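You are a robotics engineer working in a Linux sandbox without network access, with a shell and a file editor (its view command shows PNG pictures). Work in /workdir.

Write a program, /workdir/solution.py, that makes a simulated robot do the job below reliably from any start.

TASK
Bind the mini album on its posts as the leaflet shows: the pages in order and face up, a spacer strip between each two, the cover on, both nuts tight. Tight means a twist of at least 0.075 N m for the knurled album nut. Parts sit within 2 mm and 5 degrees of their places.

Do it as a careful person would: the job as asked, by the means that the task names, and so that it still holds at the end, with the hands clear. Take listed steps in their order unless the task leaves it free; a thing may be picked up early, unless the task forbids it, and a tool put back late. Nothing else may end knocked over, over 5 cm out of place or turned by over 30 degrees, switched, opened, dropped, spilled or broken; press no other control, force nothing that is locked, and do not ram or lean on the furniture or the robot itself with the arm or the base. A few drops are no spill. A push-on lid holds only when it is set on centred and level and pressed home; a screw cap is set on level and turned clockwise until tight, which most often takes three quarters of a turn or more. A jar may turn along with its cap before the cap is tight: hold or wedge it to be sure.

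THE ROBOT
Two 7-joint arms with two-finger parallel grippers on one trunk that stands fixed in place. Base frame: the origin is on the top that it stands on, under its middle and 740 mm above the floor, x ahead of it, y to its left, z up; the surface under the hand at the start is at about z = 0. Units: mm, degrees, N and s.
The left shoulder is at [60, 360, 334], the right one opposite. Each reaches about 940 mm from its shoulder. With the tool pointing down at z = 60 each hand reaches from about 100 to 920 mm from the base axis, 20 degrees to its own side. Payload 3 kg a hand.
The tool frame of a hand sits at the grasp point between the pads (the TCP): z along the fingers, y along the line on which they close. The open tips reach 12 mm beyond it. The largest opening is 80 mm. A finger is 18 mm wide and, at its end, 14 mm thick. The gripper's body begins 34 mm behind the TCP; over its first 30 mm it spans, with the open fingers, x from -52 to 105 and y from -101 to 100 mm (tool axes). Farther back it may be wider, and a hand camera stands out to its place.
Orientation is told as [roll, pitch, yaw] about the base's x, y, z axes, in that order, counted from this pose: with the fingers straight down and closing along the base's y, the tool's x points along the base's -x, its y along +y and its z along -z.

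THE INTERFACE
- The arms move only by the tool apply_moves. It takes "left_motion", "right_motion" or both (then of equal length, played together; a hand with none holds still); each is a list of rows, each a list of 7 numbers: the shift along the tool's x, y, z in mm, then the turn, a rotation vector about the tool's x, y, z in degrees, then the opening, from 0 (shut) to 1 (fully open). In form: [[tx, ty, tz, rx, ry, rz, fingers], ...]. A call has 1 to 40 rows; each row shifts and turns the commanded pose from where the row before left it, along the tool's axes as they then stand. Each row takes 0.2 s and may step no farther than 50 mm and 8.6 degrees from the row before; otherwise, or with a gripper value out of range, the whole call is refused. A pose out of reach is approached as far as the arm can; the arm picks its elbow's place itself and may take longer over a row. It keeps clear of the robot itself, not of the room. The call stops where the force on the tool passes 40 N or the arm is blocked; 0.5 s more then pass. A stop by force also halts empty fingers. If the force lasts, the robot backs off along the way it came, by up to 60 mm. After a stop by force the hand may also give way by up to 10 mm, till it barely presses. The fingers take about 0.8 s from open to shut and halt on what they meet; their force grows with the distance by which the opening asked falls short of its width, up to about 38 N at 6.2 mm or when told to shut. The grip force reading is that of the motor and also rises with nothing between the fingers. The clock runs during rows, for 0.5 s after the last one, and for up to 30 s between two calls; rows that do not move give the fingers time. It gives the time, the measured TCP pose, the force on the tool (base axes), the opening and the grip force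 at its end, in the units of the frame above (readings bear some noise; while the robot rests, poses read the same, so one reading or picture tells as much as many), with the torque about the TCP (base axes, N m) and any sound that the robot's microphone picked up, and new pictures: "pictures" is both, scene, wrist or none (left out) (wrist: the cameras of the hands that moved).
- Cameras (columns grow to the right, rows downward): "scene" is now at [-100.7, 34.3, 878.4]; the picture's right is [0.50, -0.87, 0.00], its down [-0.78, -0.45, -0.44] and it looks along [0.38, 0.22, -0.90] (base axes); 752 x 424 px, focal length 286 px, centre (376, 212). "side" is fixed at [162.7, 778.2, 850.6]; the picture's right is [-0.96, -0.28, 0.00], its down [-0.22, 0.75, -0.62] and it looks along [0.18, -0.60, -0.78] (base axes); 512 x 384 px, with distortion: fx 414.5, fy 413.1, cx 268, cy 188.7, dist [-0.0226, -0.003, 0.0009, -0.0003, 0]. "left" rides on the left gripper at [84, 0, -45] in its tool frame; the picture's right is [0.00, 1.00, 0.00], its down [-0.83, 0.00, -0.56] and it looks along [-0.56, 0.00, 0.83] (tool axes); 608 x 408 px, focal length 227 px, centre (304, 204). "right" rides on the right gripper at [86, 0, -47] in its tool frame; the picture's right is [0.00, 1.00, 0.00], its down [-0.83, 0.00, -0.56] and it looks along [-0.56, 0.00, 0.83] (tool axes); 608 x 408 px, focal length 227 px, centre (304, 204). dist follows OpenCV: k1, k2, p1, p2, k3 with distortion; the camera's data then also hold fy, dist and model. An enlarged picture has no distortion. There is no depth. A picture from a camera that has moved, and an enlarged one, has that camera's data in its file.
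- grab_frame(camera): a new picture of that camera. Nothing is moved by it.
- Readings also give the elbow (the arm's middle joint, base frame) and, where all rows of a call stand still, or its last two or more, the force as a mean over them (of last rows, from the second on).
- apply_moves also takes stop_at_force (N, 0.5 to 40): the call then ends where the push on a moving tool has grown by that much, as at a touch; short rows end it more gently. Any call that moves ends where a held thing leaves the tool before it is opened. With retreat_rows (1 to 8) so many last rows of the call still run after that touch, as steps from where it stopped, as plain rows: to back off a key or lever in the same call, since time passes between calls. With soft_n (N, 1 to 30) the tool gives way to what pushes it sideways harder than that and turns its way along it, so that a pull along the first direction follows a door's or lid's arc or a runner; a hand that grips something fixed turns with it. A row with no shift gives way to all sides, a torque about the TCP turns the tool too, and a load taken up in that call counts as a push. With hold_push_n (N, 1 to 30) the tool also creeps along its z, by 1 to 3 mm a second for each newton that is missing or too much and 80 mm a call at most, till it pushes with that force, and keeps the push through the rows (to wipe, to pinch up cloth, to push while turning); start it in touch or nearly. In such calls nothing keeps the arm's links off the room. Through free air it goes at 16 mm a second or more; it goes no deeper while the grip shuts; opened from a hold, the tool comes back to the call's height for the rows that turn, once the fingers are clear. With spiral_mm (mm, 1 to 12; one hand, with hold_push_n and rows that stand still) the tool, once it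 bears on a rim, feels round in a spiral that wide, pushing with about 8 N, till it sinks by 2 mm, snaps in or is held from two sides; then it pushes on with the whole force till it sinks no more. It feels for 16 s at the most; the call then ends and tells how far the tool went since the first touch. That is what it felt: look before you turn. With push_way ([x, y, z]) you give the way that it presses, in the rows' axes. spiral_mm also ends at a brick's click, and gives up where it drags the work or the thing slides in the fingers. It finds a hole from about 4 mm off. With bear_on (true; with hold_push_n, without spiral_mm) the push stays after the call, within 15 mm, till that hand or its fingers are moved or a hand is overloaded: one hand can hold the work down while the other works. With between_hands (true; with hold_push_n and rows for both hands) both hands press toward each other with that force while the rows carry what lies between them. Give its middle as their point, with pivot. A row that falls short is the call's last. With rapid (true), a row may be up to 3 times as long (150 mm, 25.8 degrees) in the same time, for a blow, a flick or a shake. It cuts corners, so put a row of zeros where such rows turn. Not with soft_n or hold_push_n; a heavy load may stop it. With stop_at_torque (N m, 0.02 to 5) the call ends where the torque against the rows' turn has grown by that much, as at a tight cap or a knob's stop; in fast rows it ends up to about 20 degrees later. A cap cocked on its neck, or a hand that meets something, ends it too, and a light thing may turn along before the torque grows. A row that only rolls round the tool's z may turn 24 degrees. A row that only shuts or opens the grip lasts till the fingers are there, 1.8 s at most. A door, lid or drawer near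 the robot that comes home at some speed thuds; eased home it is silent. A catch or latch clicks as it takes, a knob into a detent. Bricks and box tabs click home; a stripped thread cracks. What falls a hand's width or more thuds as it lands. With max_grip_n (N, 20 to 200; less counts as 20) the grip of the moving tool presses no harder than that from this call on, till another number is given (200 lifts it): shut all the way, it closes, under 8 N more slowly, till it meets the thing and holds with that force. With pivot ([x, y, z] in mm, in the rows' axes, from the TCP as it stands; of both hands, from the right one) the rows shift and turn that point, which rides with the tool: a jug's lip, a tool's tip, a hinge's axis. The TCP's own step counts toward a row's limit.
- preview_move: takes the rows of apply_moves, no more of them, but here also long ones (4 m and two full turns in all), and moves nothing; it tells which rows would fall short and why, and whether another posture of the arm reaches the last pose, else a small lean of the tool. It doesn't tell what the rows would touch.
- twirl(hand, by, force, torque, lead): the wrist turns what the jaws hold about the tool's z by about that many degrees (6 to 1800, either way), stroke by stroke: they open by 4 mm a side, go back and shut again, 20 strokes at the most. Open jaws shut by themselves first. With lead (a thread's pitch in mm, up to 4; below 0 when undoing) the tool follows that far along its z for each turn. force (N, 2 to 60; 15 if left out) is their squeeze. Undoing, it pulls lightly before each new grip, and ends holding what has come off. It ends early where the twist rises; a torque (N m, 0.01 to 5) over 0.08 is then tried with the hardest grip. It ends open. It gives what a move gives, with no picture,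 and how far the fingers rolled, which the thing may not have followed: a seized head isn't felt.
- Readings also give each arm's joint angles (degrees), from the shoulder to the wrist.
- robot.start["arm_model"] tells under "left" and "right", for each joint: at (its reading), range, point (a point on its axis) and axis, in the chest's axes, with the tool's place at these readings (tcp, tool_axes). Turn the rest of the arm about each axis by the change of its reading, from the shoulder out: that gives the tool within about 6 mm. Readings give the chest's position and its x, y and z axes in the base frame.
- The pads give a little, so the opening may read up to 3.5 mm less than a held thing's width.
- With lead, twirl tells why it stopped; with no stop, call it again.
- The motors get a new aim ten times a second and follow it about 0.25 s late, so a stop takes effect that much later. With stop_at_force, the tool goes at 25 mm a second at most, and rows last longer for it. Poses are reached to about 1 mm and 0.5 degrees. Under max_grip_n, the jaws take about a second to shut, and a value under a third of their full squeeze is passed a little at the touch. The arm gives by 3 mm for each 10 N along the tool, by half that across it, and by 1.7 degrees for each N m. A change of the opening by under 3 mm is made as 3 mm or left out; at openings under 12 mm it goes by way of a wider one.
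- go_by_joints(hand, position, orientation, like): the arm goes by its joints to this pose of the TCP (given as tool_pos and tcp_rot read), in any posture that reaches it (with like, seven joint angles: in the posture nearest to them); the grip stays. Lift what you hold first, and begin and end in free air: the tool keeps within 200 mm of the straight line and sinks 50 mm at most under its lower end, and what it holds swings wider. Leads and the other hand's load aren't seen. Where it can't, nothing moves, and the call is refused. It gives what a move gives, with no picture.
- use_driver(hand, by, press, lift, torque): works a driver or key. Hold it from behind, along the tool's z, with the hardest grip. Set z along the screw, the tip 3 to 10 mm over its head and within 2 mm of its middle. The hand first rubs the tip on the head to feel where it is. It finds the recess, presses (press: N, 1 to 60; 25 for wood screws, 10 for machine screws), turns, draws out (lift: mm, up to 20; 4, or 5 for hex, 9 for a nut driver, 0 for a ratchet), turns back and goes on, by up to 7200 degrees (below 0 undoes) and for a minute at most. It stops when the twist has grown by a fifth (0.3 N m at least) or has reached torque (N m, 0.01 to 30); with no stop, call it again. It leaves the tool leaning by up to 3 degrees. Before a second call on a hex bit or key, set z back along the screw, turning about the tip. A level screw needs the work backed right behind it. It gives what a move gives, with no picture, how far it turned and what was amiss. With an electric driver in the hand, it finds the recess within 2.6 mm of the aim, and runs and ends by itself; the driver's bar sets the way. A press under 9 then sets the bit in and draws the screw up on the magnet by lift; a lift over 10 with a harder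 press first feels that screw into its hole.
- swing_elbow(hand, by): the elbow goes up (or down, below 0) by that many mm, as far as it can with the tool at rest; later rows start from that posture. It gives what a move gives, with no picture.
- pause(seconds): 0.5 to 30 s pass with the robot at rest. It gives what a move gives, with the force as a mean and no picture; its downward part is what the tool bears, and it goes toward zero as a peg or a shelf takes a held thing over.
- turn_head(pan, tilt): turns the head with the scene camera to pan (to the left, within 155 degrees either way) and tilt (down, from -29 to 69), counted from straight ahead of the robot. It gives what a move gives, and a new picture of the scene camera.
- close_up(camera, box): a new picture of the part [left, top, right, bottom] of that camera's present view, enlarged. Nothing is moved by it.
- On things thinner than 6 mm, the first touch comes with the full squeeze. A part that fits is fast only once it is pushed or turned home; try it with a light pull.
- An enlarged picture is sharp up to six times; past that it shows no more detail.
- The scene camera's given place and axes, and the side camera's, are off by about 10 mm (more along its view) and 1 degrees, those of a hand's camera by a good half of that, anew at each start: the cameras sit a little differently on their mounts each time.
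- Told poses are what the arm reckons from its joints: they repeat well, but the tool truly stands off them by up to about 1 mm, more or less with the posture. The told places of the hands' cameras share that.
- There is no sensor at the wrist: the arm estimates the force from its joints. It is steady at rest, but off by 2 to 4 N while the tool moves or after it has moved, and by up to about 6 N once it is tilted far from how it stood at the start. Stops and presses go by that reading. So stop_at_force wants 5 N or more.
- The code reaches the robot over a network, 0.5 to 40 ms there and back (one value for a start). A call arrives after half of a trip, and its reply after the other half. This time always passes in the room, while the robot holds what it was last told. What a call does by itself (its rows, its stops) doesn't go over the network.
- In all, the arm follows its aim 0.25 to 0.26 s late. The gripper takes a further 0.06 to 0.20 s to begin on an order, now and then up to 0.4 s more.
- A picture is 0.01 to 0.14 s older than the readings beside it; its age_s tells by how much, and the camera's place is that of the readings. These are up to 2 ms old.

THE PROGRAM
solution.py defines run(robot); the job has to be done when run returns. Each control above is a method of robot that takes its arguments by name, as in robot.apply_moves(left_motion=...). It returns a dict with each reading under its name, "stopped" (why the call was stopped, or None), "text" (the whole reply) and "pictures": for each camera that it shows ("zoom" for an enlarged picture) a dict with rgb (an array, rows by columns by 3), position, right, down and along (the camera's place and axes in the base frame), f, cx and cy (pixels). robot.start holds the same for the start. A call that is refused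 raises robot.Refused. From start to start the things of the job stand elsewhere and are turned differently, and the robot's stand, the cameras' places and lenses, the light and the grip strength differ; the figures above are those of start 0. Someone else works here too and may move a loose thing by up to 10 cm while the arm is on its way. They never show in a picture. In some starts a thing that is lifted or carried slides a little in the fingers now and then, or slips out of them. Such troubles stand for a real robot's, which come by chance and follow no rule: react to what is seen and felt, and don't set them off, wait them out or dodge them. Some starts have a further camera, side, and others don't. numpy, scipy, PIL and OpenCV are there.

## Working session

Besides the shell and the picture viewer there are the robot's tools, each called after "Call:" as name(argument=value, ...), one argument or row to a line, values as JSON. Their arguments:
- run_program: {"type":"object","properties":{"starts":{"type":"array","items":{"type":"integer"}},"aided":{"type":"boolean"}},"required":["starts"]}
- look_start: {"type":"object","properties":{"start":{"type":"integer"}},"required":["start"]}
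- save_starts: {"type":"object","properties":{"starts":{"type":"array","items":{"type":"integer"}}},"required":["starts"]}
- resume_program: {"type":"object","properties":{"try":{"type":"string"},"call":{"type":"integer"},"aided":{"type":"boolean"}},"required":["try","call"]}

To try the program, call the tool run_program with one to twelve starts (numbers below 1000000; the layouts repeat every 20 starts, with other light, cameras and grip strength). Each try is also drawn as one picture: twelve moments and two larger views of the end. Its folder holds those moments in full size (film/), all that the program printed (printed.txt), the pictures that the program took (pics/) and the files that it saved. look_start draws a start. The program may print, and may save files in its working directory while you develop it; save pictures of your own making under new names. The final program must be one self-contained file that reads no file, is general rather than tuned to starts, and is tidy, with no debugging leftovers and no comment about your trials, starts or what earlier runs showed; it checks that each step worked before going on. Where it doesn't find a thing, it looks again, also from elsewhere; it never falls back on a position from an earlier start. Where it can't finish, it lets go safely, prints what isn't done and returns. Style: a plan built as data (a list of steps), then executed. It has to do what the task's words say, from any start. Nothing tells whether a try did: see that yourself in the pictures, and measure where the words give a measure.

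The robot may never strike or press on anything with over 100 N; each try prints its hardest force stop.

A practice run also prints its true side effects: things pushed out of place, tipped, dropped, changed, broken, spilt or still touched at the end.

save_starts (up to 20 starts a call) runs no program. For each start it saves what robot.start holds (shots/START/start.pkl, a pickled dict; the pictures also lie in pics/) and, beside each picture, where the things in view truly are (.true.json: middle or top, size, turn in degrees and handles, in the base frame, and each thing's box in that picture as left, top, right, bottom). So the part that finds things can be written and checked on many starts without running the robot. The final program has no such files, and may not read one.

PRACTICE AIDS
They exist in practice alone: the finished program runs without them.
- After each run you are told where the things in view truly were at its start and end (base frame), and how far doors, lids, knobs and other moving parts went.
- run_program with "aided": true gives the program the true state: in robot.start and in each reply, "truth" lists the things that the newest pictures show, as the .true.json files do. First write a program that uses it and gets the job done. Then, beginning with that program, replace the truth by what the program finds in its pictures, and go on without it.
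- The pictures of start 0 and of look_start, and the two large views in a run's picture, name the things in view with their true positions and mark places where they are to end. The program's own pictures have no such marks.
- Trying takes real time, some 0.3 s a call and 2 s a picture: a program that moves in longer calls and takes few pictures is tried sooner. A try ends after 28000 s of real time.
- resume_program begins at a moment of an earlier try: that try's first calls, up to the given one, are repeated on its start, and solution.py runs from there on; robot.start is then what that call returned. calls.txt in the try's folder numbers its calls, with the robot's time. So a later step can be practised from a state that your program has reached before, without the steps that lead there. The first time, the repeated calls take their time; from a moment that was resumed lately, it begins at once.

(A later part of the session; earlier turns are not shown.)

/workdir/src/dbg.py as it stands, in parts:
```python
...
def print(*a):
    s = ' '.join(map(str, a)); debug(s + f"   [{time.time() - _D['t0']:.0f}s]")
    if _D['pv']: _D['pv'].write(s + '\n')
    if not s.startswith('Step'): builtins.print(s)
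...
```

```bash
cd /workdir; dev/lg 013_start19 "Step 4" 48; ls runs/013_start19 | tr '\n' ' '
```

```text
Step 4: calibrate the right camera   [33s]
  mount [-3.23 -1.66 -0.83  0.    0.3  -0.28] page [290.0 -120.5 17.1] h0.0 t0.2 miss [0.58 0.26 0.33 0.21 0.29 0.15 0.2  0.29 0.18] doubt 0.18
  seen blue: [289.9 -118.4 20.8] h-0.0 t0.3
  seen pink: [204.7 259.4 17.2] h-0.1 t0.2
  seen green: [374.3 258.1 19.2] h0.0 t0.2
  seen yellow: [204.3 -121.7 17.0] h-0.0 t0.4
  seen purple: [289.9 258.5 18.4] h-0.1 t0.1
  seen cover: [374.4 -119.6 19.9] h0.1 t0.4 | [229.7 69.1 12.3] h0.1 t3.2
  seen spacer: [284.7 363.5 18.5] h-89.9 t3.1 | [284.7 412.9 19.0] h-90.2 t2.4 | [284.7 -274.3 19.8] h-89.5 t1.8 | [284.7 -225.6 18.6] h-90.1 t2.1
  seen nut: [329.7 109.1 17.4] h-0.0 t0.1 | [329.9 27.7 12.9] h-0.0 t0.3
Step 5: calibrate the left camera   [115s]
  mount [ 4.8  -1.1  -7.33 -0.01 -0.19  0.16] page [373.0 259.7 17.4] h-0.4 t0.1 miss [0.25 0.2  0.31 0.38 0.08 0.4  0.16 0.18] doubt 0.19
Step 6: find the posts   [172s]
  back [229.8 69.5 10.9] h-0.0 t0.0 posts [248.2 69.7 10.9] h-0.0 t0.0 s 0.84
Step 7: put on page 1   [182s]
  choice right grip (0, 0, 90) direct True goal [229.7 69.7 23.4] h90.0 t0.0
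  look blue [290.1 -120.5 17.3] h0.0 t0.2  TRUE [290.0, -120.0, 18.0] y-90.0 t0 z[14.0, 21.0]
  choice right grip (0, 0, 90) direct True goal [229.7 69.7 23.4] h90.0 t0.0
  close blue [289.9 -120.5 17.4] h0.1 t0.5 s 0.87  TRUE [290.0, -120.0, 18.0] y-90.0 t0 z[14.0, 21.0]
  grip overlap 5.0 width 52.6 hand [289.4 -120.6 24.5] h90.3 t0.3
  held blue s 0.87 change [ 0.2   0.58 -0.19  0.21 -0.14 -0.25] at [229.5 70.7 65.5] h-0.4 t0.2  TRUE [230.0, 71.0, 66.0] y-90.0 t0 z[62.0, 70.0]
  held blue s 0.87 change [-0.06 -0.1  -0.02 -0.01 -0.    0.  ] at [229.9 69.6 51.9] h-0.3 t0.4  TRUE [230.0, 70.0, 52.0] y-90.0 t0 z[49.0, 56.0]
  engaged [[0.0, -40.3, 38.2], [0.5, 39.7, 38.0]] F [0.3, -0.6, 0.0]
    stopped right [230.2 69.2 23.3] h90.4 t0.4 w 52.6: force row 14
  lowered gap 2.1 F [0.2, -1.0, 1.9]
  posts [248.4 69.5 10.9] h-0.0 t0.0 s 0.91  TRUE [230.0, 70.0, 30.0] y-90.0 t0 z[6.0, 53.0]
  top blue s 0.97 off [ 0.35 -0.24  0.23] tilt 0.3  TRUE [230.0, 70.0, 15.0] y-90.0 t0 z[11.0, 18.0]
Step 8: put on spacer 1   [213s]
  choice right grip (0, 0, 90) direct True goal [248.4 69.5 26.4] h90.0 t0.0
  look spacer [284.3 364.5 19.0] h-90.0 t0.9  TRUE [285.0, 365.0, 16.0] y0.0 t0 z[14.0, 18.0]
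  choice right grip (0, 0, 90) direct True goal [248.4 69.5 26.4] h90.0 t0.0
  close spacer [284.4 364.5 18.7] h-90.0 t0.8 s 0.97  TRUE [285.0, 365.0, 16.0] y0.0 t0 z[14.0, 18.0]
  grip overlap 5.9 width 15.8 hand [284.2 364.7 26.0] h-0.1 t0.2
  held spacer s 0.97 change [ 0.2  -0.6  -0.04  0.17  0.05 -0.01] at [249.4 69.0 66.0] h-0.0 t0.4  TRUE [249.0, 70.0, 64.0] y90.0 t0 z[61.0, 66.0]
  held spacer s 0.83 change [-0.09  0.23 -0.25  0.05 -0.04 -0.02] at [248.4 69.2 52.7] h-0.1 t0.5  TRUE [249.0, 70.0, 50.0] y90.0 t0 z[48.0, 52.0]
  engaged [[-0.1, -40.3, 37.9], [0.1, 39.7, 37.8]] F [0.5, -0.6, 0.7]
    stopped right [248.4 69.1 56.1] h89.9 t0.5 w 15.8: force row 4
  lowered gap 30.6 F [0.1, -0.8, 2.6]
  wiggled [248.8 69.1 43.0] h90.4 t0.3 ', tilt: [8.8, 65.5]'
    stopped right [248.1 70.4 30.6] h89.9 t0.3 w 15.8: force row 7
  lowered gap 5.1 F [0.1, 0.2, 2.0]
  posts [247.9 69.8 10.9] h-0.1 t0.0 s 0.84  TRUE [230.0, 70.0, 30.0] y-90.0 t0 z[6.0, 53.0]
  top spacer s 0.91 off [-0.37  0.54  0.26] tilt 0.5  TRUE [249.0, 70.0, 16.0] y90.0 t0 z[14.0, 18.0]
Step 9: put on page 2   [271s]
  choice right grip (0, -15, 90) direct True goal [229.4 54.9 30.4] h89.9 t0.0
  look pink [204.7 259.4 17.6] h-0.0 t0.1  TRUE [205.0, 260.0, 18.0] y-90.0 t0 z[14.0, 21.0]
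  choice right grip (0, -15, 90) direct True goal [229.4 54.9 30.4] h89.9 t0.0
  close pink [204.6 259.4 17.5] h0.0 t0.2 s 1.00  TRUE [205.0, 260.0, 18.0] y-90.0 t0 z[14.0, 21.0]
calls.txt ck03.pkl ck04.pkl ck05.pkl ck06.pkl ck07.pkl ck08.pkl ck09.pkl ck10.pkl d000_album.jpg d001_pick_blue.jpg d002_held_blue.jpg d003_held_blue.jpg d004_top_blue.jpg d005_pick_spacer.jpg d006_held_spacer.jpg d007_held_spacer.jpg d008_top_spacer.jpg d009_pick_pink.jpg d010_held_pink.jpg d011_held_pink.jpg d012_top_pink.jpg d013_pick_spacer.jpg d014_pick_spacer.jpg d015_pick_spacer.jpg d016_pick_spacer.jpg d017_pick_spacer.jpg d018_pick_spacer.jpg d019_pick_spacer.jpg d020_pick_spacer.jpg d021_pick_spacer.jpg d022_pick_spacer.jpg film film.png log.txt pics printed.txt pv.txt solution.py views.pkl 
```

```bash
cd /workdir; dev/lg 013_start19 "Step 10" 16; grep "Step 10" -A200 runs/013_start19/pv.txt | sed 's/hand would fall short://; s/the arm would meet//; s/another posture of the arm reaches the last pose/AP/; s/no clear posture reaches the last pose from here/NCP/' | cut -c1-170 | awk 'NR%3==1' | head -40; python3 - <<'E'
import cv2,numpy as np
a=cv2.imread('/workdir/runs/013_start19/d013_pick_spacer.jpg'); b=cv2.imread('/workdir/runs/013_start19/d005_pick_spacer.jpg')
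cv2.imwrite('/workdir/dev/a.png',np.vstack([a,b]))
E
```

```text
Step 10: put on spacer 2   [312s]
  choice left grip (0, 28, 90) direct False goal [289.9 -90.4 26.8] h90.0 t0.0
  look spacer [282.3 415.1 18.9] h-90.3 t0.5  TRUE [285.0, 415.0, 16.0] y0.0 t0 z[14.0, 18.0]
  choice left grip (0, 28, 90) direct False goal [289.9 -90.4 26.8] h90.0 t0.0
  close spacer [282.4 415.1 19.2] h-90.3 t0.7 s 0.82  TRUE [285.0, 415.0, 16.0] y0.0 t0 z[14.0, 18.0]
  grip overlap 7.1 width 21.9 hand [310.3 415.1 24.0] h-0.2 t0.2
  Trying again: the fingers did not get hold of the spacer   [339s]
  choice left grip (0, 28, 90) direct False goal [289.9 -90.4 26.8] h90.0 t0.0
  look spacer [282.5 415.1 19.1] h-90.4 t0.3  TRUE [285.0, 415.0, 16.0] y0.0 t0 z[14.0, 18.0]
  choice left grip (0, 28, 90) direct False goal [289.9 -90.4 26.8] h90.0 t0.0
  close spacer [282.5 415.0 19.0] h-90.3 t0.6 s 0.99  TRUE [285.0, 415.0, 16.0] y0.0 t0 z[14.0, 18.0]
  grip overlap 7.2 width 21.9 hand [310.3 414.9 23.6] h-0.1 t0.1
  Trying again: the fingers did not get hold of the spacer   [362s]
  choice left grip (0, 28, 90) direct False goal [289.9 -90.4 26.8] h90.0 t0.0
  look spacer [282.4 414.8 18.7] h-90.4 t0.5  TRUE [285.0, 415.0, 16.0] y0.0 t0 z[14.0, 18.0]
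  choice left grip (0, 28, 90) direct False goal [289.9 -90.4 26.8] h90.0 t0.0
Step 10: put on spacer 2
right 5 [269.7 412.7 25.5] h-0.2 t2.4 right  row 3, 4, 5 (row 3:  the other arm; short by 52.0 mm and 14.0 degrees; NCP)
right 5 [299.7 412.6 25.6] h179.8 t2.4 right  row 3, 4, 5 (row 3:  the other arm; short by 38.0 mm and 9.0 degrees; NCP; it does with the tool turned by [30.0, 0.0, 0.0] 
right 5 [256.7 412.8 25.4] h179.8 t2.4 right  row 3, 4, 5 (row 3:  the other arm; short by 55.0 mm and 14.0 degrees; NCP; it does with the tool turned by [30.0, 0.0, 0.0]
right 5 [326.7 412.5 25.6] h-0.2 t2.4 right  row 3, 4, 5 (row 3:  the other arm; short by 26.0 mm and 7.0 degrees; NCP; it does with the tool turned by [30.0, 0.0, 0.0] d
right 5 [330.0 -620.0 300.0] h-45.0 t0.0 every row is in reach
left 6 [299.7 412.7 24.1] h-0.2 t2.4 left  row 4, 5, 6 (row 4:  the robot's body; short by 70.0 mm and 6.0 degrees; AP)
left 11 [299.7 412.7 24.1] h-0.2 t2.4 left  row 5, 6, 7, 8, 9, 10, 11 (row 5: joint 2, 7 at its end (1 is at the shoulder); short by 16.0 mm and 10.0 degrees; AP)
left 8 [299.7 412.7 24.1] h179.8 t2.4 left  row 6, 7, 8 (row 6:  the robot's body; short by 78.0 mm and 22.0 degrees; AP)
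left 9 [299.7 412.7 24.1] h179.8 t2.4 left  row 7, 8, 9 (row 7: joint 4, 7 at its end (1 is at the shoulder); short by 57.0 mm and 27.0 degrees; AP)
left 3 [312.7 412.6 86.1] h-0.2 t2.4 every row is in reach
  Trying again: the fingers did not get hold of the spacer
right 6 [282.4 415.2 25.4] h179.7 t0.5 right  row 3, 4, 5, 6 (row 3:  the robot's body; short by 139.0 mm and 18.0 degrees; NCP; it does with the tool turned by [30.0, 0.
right 6 [267.4 415.3 25.6] h179.7 t0.5 right  row 3, 4, 5, 6 (row 3:  the robot's body; short by 141.0 mm and 18.0 degrees; NCP; it does with the tool turned by [30.0, 0.
right 4 [310.4 415.0 25.2] h-0.3 t0.5 right  row 2, 3, 4 (row 2:  the other arm; short by 48.0 mm and 2.0 degrees; NCP; it does with the tool turned by [30.0, 0.0, 0.0] d
right 4 [240.4 415.4 25.8] h-0.3 t0.5 right  row 2, 3, 4 (row 2:  the other arm; short by 271.0 mm and 11.0 degrees; NCP)
right 6 [324.4 414.9 25.1] h179.7 t0.5 right  row 3, 4, 5, 6 (row 3:  the robot's body; short by 136.0 mm and 18.0 degrees; NCP; it does with the tool turned by [30.0, 0.
left 6 [297.4 415.1 23.8] h-0.3 t0.5 left  row 4, 5, 6 (row 4:  the robot's body; short by 52.0 mm and 5.0 degrees; AP)
left 11 [297.4 415.1 23.8] h-0.3 t0.5 left  row 5, 6, 7, 8, 9, 10, 11 (row 5: joint 2, 7 at its end (1 is at the shoulder); short by 17.0 mm and 11.0 degrees; AP)
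left 8 [297.4 415.1 23.8] h179.7 t0.5 left  row 6, 7, 8 (row 6:  the robot's body; short by 52.0 mm and 14.0 degrees; AP)
left 9 [297.4 415.1 23.8] h179.7 t0.5 left  row 7, 8, 9 (row 7: joint 4, 7 at its end (1 is at the shoulder); short by 60.0 mm and 29.0 degrees; AP)
left 3 [310.4 415.0 85.7] h-0.3 t0.5 every row is in reach
  Trying again: the fingers did not get hold of the spacer
right 6 [282.5 415.1 25.6] h179.6 t0.3 right  row 3, 4, 5, 6 (row 3:  the robot's body; short by 139.0 mm and 18.0 degrees; NCP; it does with the tool turned by [30.0, 0.
right 6 [267.5 415.2 25.7] h179.6 t0.3 right  row 3, 4, 5, 6 (row 3:  the robot's body; short by 139.0 mm and 18.0 degrees; NCP; it does with the tool turned by [30.0, 0.
right 4 [310.5 414.9 25.5] h-0.4 t0.3 right  row 2, 3, 4 (row 2:  the other arm; short by 45.0 mm and 2.0 degrees; NCP; it does with the tool turned by [30.0, 0.0, 0.0] d
right 4 [240.5 415.3 25.9] h-0.4 t0.3 right  row 2, 3, 4 (row 2:  the other arm; short by 282.0 mm and 12.0 degrees; NCP)
right 6 [324.5 414.8 25.4] h179.6 t0.3 right  row 3, 4, 5, 6 (row 3:  the robot's body; short by 136.0 mm and 18.0 degrees; NCP; it does with the tool turned by [30.0, 0.
left 6 [297.5 415.0 24.0] h-0.4 t0.3 left  row 4, 5, 6 (row 4:  the robot's body; short by 53.0 mm and 5.0 degrees; AP)
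left 11 [297.5 415.0 24.0] h-0.4 t0.3 left  row 5, 6, 7, 8, 9, 10, 11 (row 5: joint 2, 7 at its end (1 is at the shoulder); short by 17.0 mm and 10.0 degrees; AP)
left 8 [297.5 415.0 24.0] h179.6 t0.3 left  row 6, 7, 8 (row 6:  the robot's body; short by 54.0 mm and 15.0 degrees; AP)
left 9 [297.5 415.0 24.0] h179.6 t0.3 left  row 7, 8, 9 (row 7: joint 4, 7 at its end (1 is at the shoulder); short by 61.0 mm and 29.0 degrees; AP)
left 3 [310.5 414.9 86.0] h-0.4 t0.3 every row is in reach
  Trying again: the fingers did not get hold of the spacer
right 6 [282.4 414.8 25.2] h179.6 t0.5 right  row 3, 4, 5, 6 (row 3:  the robot's body; short by 139.0 mm and 18.0 degrees; NCP; it does with the tool turned by [30.0, 0.
right 6 [267.4 414.9 25.3] h179.6 t0.5 right  row 3, 4, 5, 6 (row 3:  the robot's body; short by 140.0 mm and 18.0 degrees; NCP; it does with the tool turned by [30.0, 0.
right 4 [310.4 414.7 25.0] h-0.4 t0.5 right  row 2, 3, 4 (row 2:  the other arm; short by 48.0 mm and 2.0 degrees; NCP; it does with the tool turned by [30.0, 0.0, 0.0] d
right 4 [240.4 415.1 25.5] h-0.4 t0.5 right  row 2, 3, 4 (row 2:  the other arm; short by 271.0 mm and 11.0 degrees; NCP)
right 6 [324.4 414.6 24.9] h179.6 t0.5 right  row 3, 4, 5, 6 (row 3:  the robot's body; short by 137.0 mm and 18.0 degrees; NCP; it does with the tool turned by [30.0, 0.
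left 6 [297.4 414.7 23.6] h-0.4 t0.5 left  row 4, 5, 6 (row 4:  the robot's body; short by 53.0 mm and 5.0 degrees; AP)
```

View /workdir/dev/a.png

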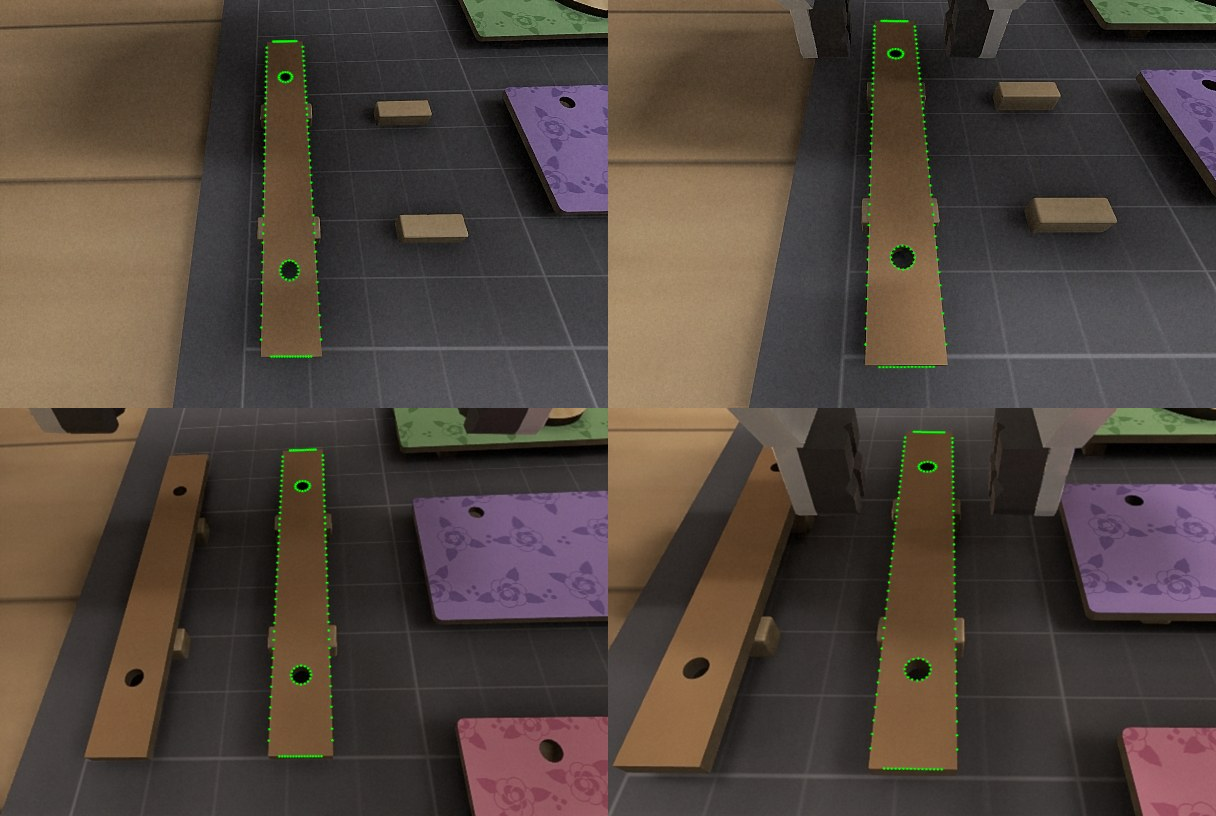

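```bash
cd /workdir; for s in 0 6 18 4 9; do echo "== $s"; dev/lg 013_start$s . 900 | grep -B4 -A3 "Trying again" | cut -c1-175; done
```

```text
== 0
  choice right grip 90 direct True goal [299.0 130.6 71.0] h90.0 t0.0
  close nut [380.7 131.3 16.7] h-0.0 t0.3 s 0.75  TRUE [380.0, 131.0, 12.0] y-90.0 t0 z[6.0, 18.0]
  grip overlap 8.0 width 18.0 hand [380.9 131.9 20.6] h90.3 t0.4
  held nut s 0.88 change [-0.29 -1.21  1.07 -0.45 -0.26  0.  ] at [298.5 128.3 76.2] h-0.2 t0.7  TRUE [298.0, 129.0, 70.0] y-96.0 t0 z[64.0, 76.0]
  Trying again: the nut has shifted in the fingers   [814s]
  held nut s 0.87 change [ 0.19  0.15 -0.05  0.12  0.06 -0.01] at [382.6 128.5 44.9] h-0.0 t0.6  TRUE [382.0, 129.0, 39.0] y-96.0 t1 z[33.0, 45.0]
  choice right grip 90 direct True goal [299.0 130.6 71.0] h90.0 t0.0
  look nut [381.9 128.6 18.3] h-0.0 t0.6  TRUE [381.0, 130.0, 12.0] y-96.0 t0 z[6.0, 18.0]
== 6
  close nut [329.4 230.9 19.1] h-0.0 t0.5 s 0.78  TRUE [330.0, 230.0, 12.0] y-90.0 t0 z[6.0, 18.0]
    stopped right [330.0 231.0 28.3] h90.1 t0.6 w 33.2: force row 5
  grip overlap 2.8 width 17.9 hand [330.0 230.9 28.3] h90.1 t0.7
  held nut s 0.76 change [ 0.53 -0.13 -0.61  0.39 -0.63 -0.64] at [247.9 311.5 68.1] h69.3 t1.0  TRUE [248.0, 311.0, 61.0] y-20.0 t1 z[55.0, 68.0]
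  Trying again: the nut has shifted in the fingers   [1115s]
  held nut s 0.86 change [-0.58  0.3   0.21 -0.04  0.03  0.02] at [328.9 314.4 45.6] h0.6 t0.1  TRUE [329.0, 314.0, 39.0] y-89.0 t0 z[33.0, 45.0]
  choice right grip 90 direct True goal [248.7 311.6 70.2] h135.0 t0.0
  look nut [329.4 313.6 18.8] h-0.0 t0.5  TRUE [330.0, 313.0, 12.0] y-90.0 t0 z[6.0, 18.0]
== 18
  close nut [329.2 261.5 17.2] h0.0 t0.1 s 0.76  TRUE [330.0, 261.0, 12.0] y-90.0 t0 z[6.0, 18.0]
  grip overlap 7.8 width 18.4 hand [330.3 261.9 21.5] h90.0 t0.6
  held nut s 0.87 change [-0.48 -0.78  0.89  0.05 -1.    0.  ] at [248.2 260.4 74.7] h-0.1 t1.0  TRUE [249.0, 261.0, 69.0] y-90.0 t1 z[63.0, 75.0]
  held nut s 0.83 change [-0.31 -0.48  0.15 -0.08  0.01 -0.24] at [247.4 262.5 70.1] h-0.0 t1.1  TRUE [249.0, 263.0, 64.0] y-90.0 t1 z[58.0, 70.0]
  Trying again: the nut has shifted in the fingers   [1167s]
  held nut s 0.92 change [-0.16  0.52 -0.16  0.   -0.07  0.01] at [329.4 262.0 43.9] h0.2 t0.2  TRUE [331.0, 262.0, 38.0] y-90.0 t0 z[32.0, 44.0]
  choice right grip 90 direct True goal [248.2 261.5 70.0] h90.0 t0.0
  look nut [329.5 260.7 18.7] h-0.0 t0.8  TRUE [330.0, 261.0, 12.0] y-90.0 t0 z[6.0, 18.0]
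== 4
  look spacer [335.5 466.2 18.6] h-90.0 t1.2  TRUE [335.0, 465.0, 16.0] y0.0 t0 z[14.0, 18.0]
  choice left grip (0, 0, 90) direct False goal [339.1 -18.6 27.6] h90.0 t0.0
  close spacer [335.7 466.3 17.8] h-90.0 t0.3 s 0.98  TRUE [335.0, 465.0, 16.0] y0.0 t0 z[14.0, 18.0]
  grip overlap 6.9 width 16.0 hand [335.5 466.5 22.8] h0.1 t0.1
  Trying again: there is no way with this grip   [424s]
  held spacer s 0.81 change [ 0.43  0.12  0.32 -0.33 -0.13 -0.05] at [339.6 -18.6 51.2] h-0.3 t0.7  TRUE [339.0, -20.0, 49.0] y90.0 t1 z[46.0, 52.0]
    stopped left [339.1 -19.2 22.6] h90.2 t0.4 w 16.0: force row 8
  choice right grip (0, 0, 90) direct True goal [297.4 171.1 33.7] h90.0 t0.0
== 9
  grip overlap 5.8 width 15.7 hand [334.0 -174.5 25.3] h0.3 t0.1
    stopped right [310.9 51.0 73.2] h58.9 t0.3 w 0.0: stopped in row 11 (right hand): the held thing left the tool; the commanded pose is now the measured one
  LOST spacer at [310.9 51.1 67.0] h-31.1 t0.2 t 426.1
  fell to [314.0 7.3 20.0] h-40.7 t8.3  TRUE [315.0, 8.0, 15.0] y49.0 t8 z[6.0, 24.0]
  Trying again: the spacer slipped out of the fingers   [644s]
  choice right grip (0, 0, 90) direct True goal [297.5 170.8 47.7] h90.1 t0.0
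  look spacer [314.4 7.1 18.3] h-41.3 t6.2  TRUE [315.0, 8.0, 15.0] y49.0 t8 z[6.0, 24.0]
  choice right grip (0, 0, 90) direct True goal [297.5 170.8 47.7] h90.1 t0.0
  close spacer [314.5 7.2 17.9] h-41.3 t6.7 s 0.90  TRUE [315.0, 8.0, 15.0] y49.0 t8 z[6.0, 24.0]
  grip overlap 4.8 width 15.7 hand [314.3 6.2 24.9] h49.0 t6.5
  held spacer s 0.93 change [-0.68  0.37 -0.08  0.36  0.51  0.19] at [295.9 170.6 67.7] h0.5 t0.7  TRUE [296.0, 171.0, 65.0] y90.0 t1 z[62.0, 68.0]
  held spacer s 0.69 change [-0.03  0.16  0.27  1.61  0.15  0.23] at [297.2 170.7 52.9] h-0.1 t1.7  TRUE [298.0, 171.0, 50.0] y90.0 t0 z[48.0, 52.0]
  Trying again: the spacer can't be made out in the fingers   [678s]
  held spacer s 0.96 change [ 0.11 -0.33 -0.36 -0.04 -0.01 -0.15] at [256.8 -18.8 50.1] h0.1 t0.3  TRUE [257.0, -18.0, 48.0] y90.0 t0 z[45.0, 50.0]
    stopped right [257.1 -17.9 26.1] h89.7 t0.8 w 15.7: force row 9
  choice right grip (0, 0, 90) direct True goal [297.5 170.8 47.7] h90.1 t0.0
```

```bash
cd /workdir; cat dev/ed.py; python3 - <<'E'
import re,glob
# how far were parts, when first looked at, from where the overview had them (truth at start vs truth at look)?
for d in sorted(glob.glob('/workdir/runs/01[0-3]_start*')):
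    try: L=open(d+'/log.txt').read().split('\n')
    except: continue
    out=[]
    for l in L:
        m=re.match(r'  look (\w+) .*TRUE \[([-\d.]+), ([-\d.]+), ([-\d.]+)\] y([-\d.]+)',l)
        if m and (float(m[2])%5 not in (0,1,4) or float(m[3])%5 not in (0,1,4) or abs((float(m[5])+45)%90-45)>3): out.append(f"{m[1]}({m[2]},{m[3]},y{m[5]})")
    print(d[-11:],' '.join(out)[:260])
E
```

```text
class F:
    def __init__(s,p): s.p='/workdir/src/'+p+'.py'; s.s=open(s.p).read()
    def rep(s,a,b,all=False):
        n=s.s.count(a); assert n==1 or (all and n>1),(n,a); s.s=s.s.replace(a,b)
    def between(s,a,b,new):
        assert s.s.count(a)==1,(s.s.count(a),a)
        i=s.s.index(a); j=s.s.index(b,i) if b else len(s.s); s.s=s.s[:i]+new+s.s[j:]
    def save(s): open(s.p,'w').write(s.s)
/010_start1 
/011_start1 blue(339.0,-17.0,y-86.0) blue(339.0,-17.0,y-85.0) yellow(255.0,-18.0,y-88.0) yellow(256.0,-17.0,y-88.0) yellow(258.0,-15.0,y-90.0) yellow(256.0,-22.0,y-88.0) cover(253.0,-16.0,y-90.0) cover(255.0,-12.0,y-89.0) cover(253.0,-15.0,y-89.0) cover(253.0,-13.0,y-90.0
/012_start1 nut(365.0,141.0,y16.0) nut(254.0,-24.0,y15.0) nut(254.0,-23.0,y14.0) nut(254.0,-16.0,y14.0) nut(253.0,-24.0,y11.0) nut(254.0,-24.0,y10.0) nut(255.0,-24.0,y10.0) nut(254.0,-15.0,y10.0) nut(254.0,-24.0,y11.0) nut(254.0,-16.0,y12.0)
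/013_start0 pink(343.0,-21.0,y-90.0) spacer(342.0,-21.0,y90.0) spacer(343.0,-21.0,y90.0) nut(381.0,130.0,y-96.0)
013_start10 pink(340.0,-17.0,y-90.0) spacer(340.0,-17.0,y90.0) spacer(340.0,-18.0,y90.0) nut(398.0,204.0,y132.0)
013_start11 spacer(338.0,-19.0,y90.0) nut(364.0,217.0,y-90.0)
013_start12 blue(320.0,42.0,y-90.0) pink(340.0,-18.0,y-90.0) spacer(340.0,-18.0,y90.0) nut(396.0,141.0,y65.0)
013_start17 spacer(293.0,31.0,y90.0) spacer(293.0,30.0,y90.0) spacer(293.0,30.0,y90.0) spacer(293.0,30.0,y90.0) spacer(293.0,30.0,y90.0)
013_start18 
013_start19 spacer(285.0,413.0,y0.0) spacer(285.0,413.0,y0.0)
/013_start4 pink(338.0,-19.0,y-90.0)
/013_start6 spacer(288.0,80.0,y90.0) green(288.0,81.0,y-90.0) spacer(288.0,81.0,y90.0) purple(288.0,81.0,y-90.0) nut(330.0,313.0,y-90.0)
/013_start7 spacer(320.0,-9.0,y36.0) pink(341.0,-18.0,y-90.0) spacer(341.0,-18.0,y90.0) spacer(341.0,-18.0,y90.0) nut(379.0,140.0,y-105.0)
/013_start8 
/013_start9 spacer(315.0,8.0,y49.0) spacer(257.0,-18.0,y90.0) nut(373.0,141.0,y-72.0)
```

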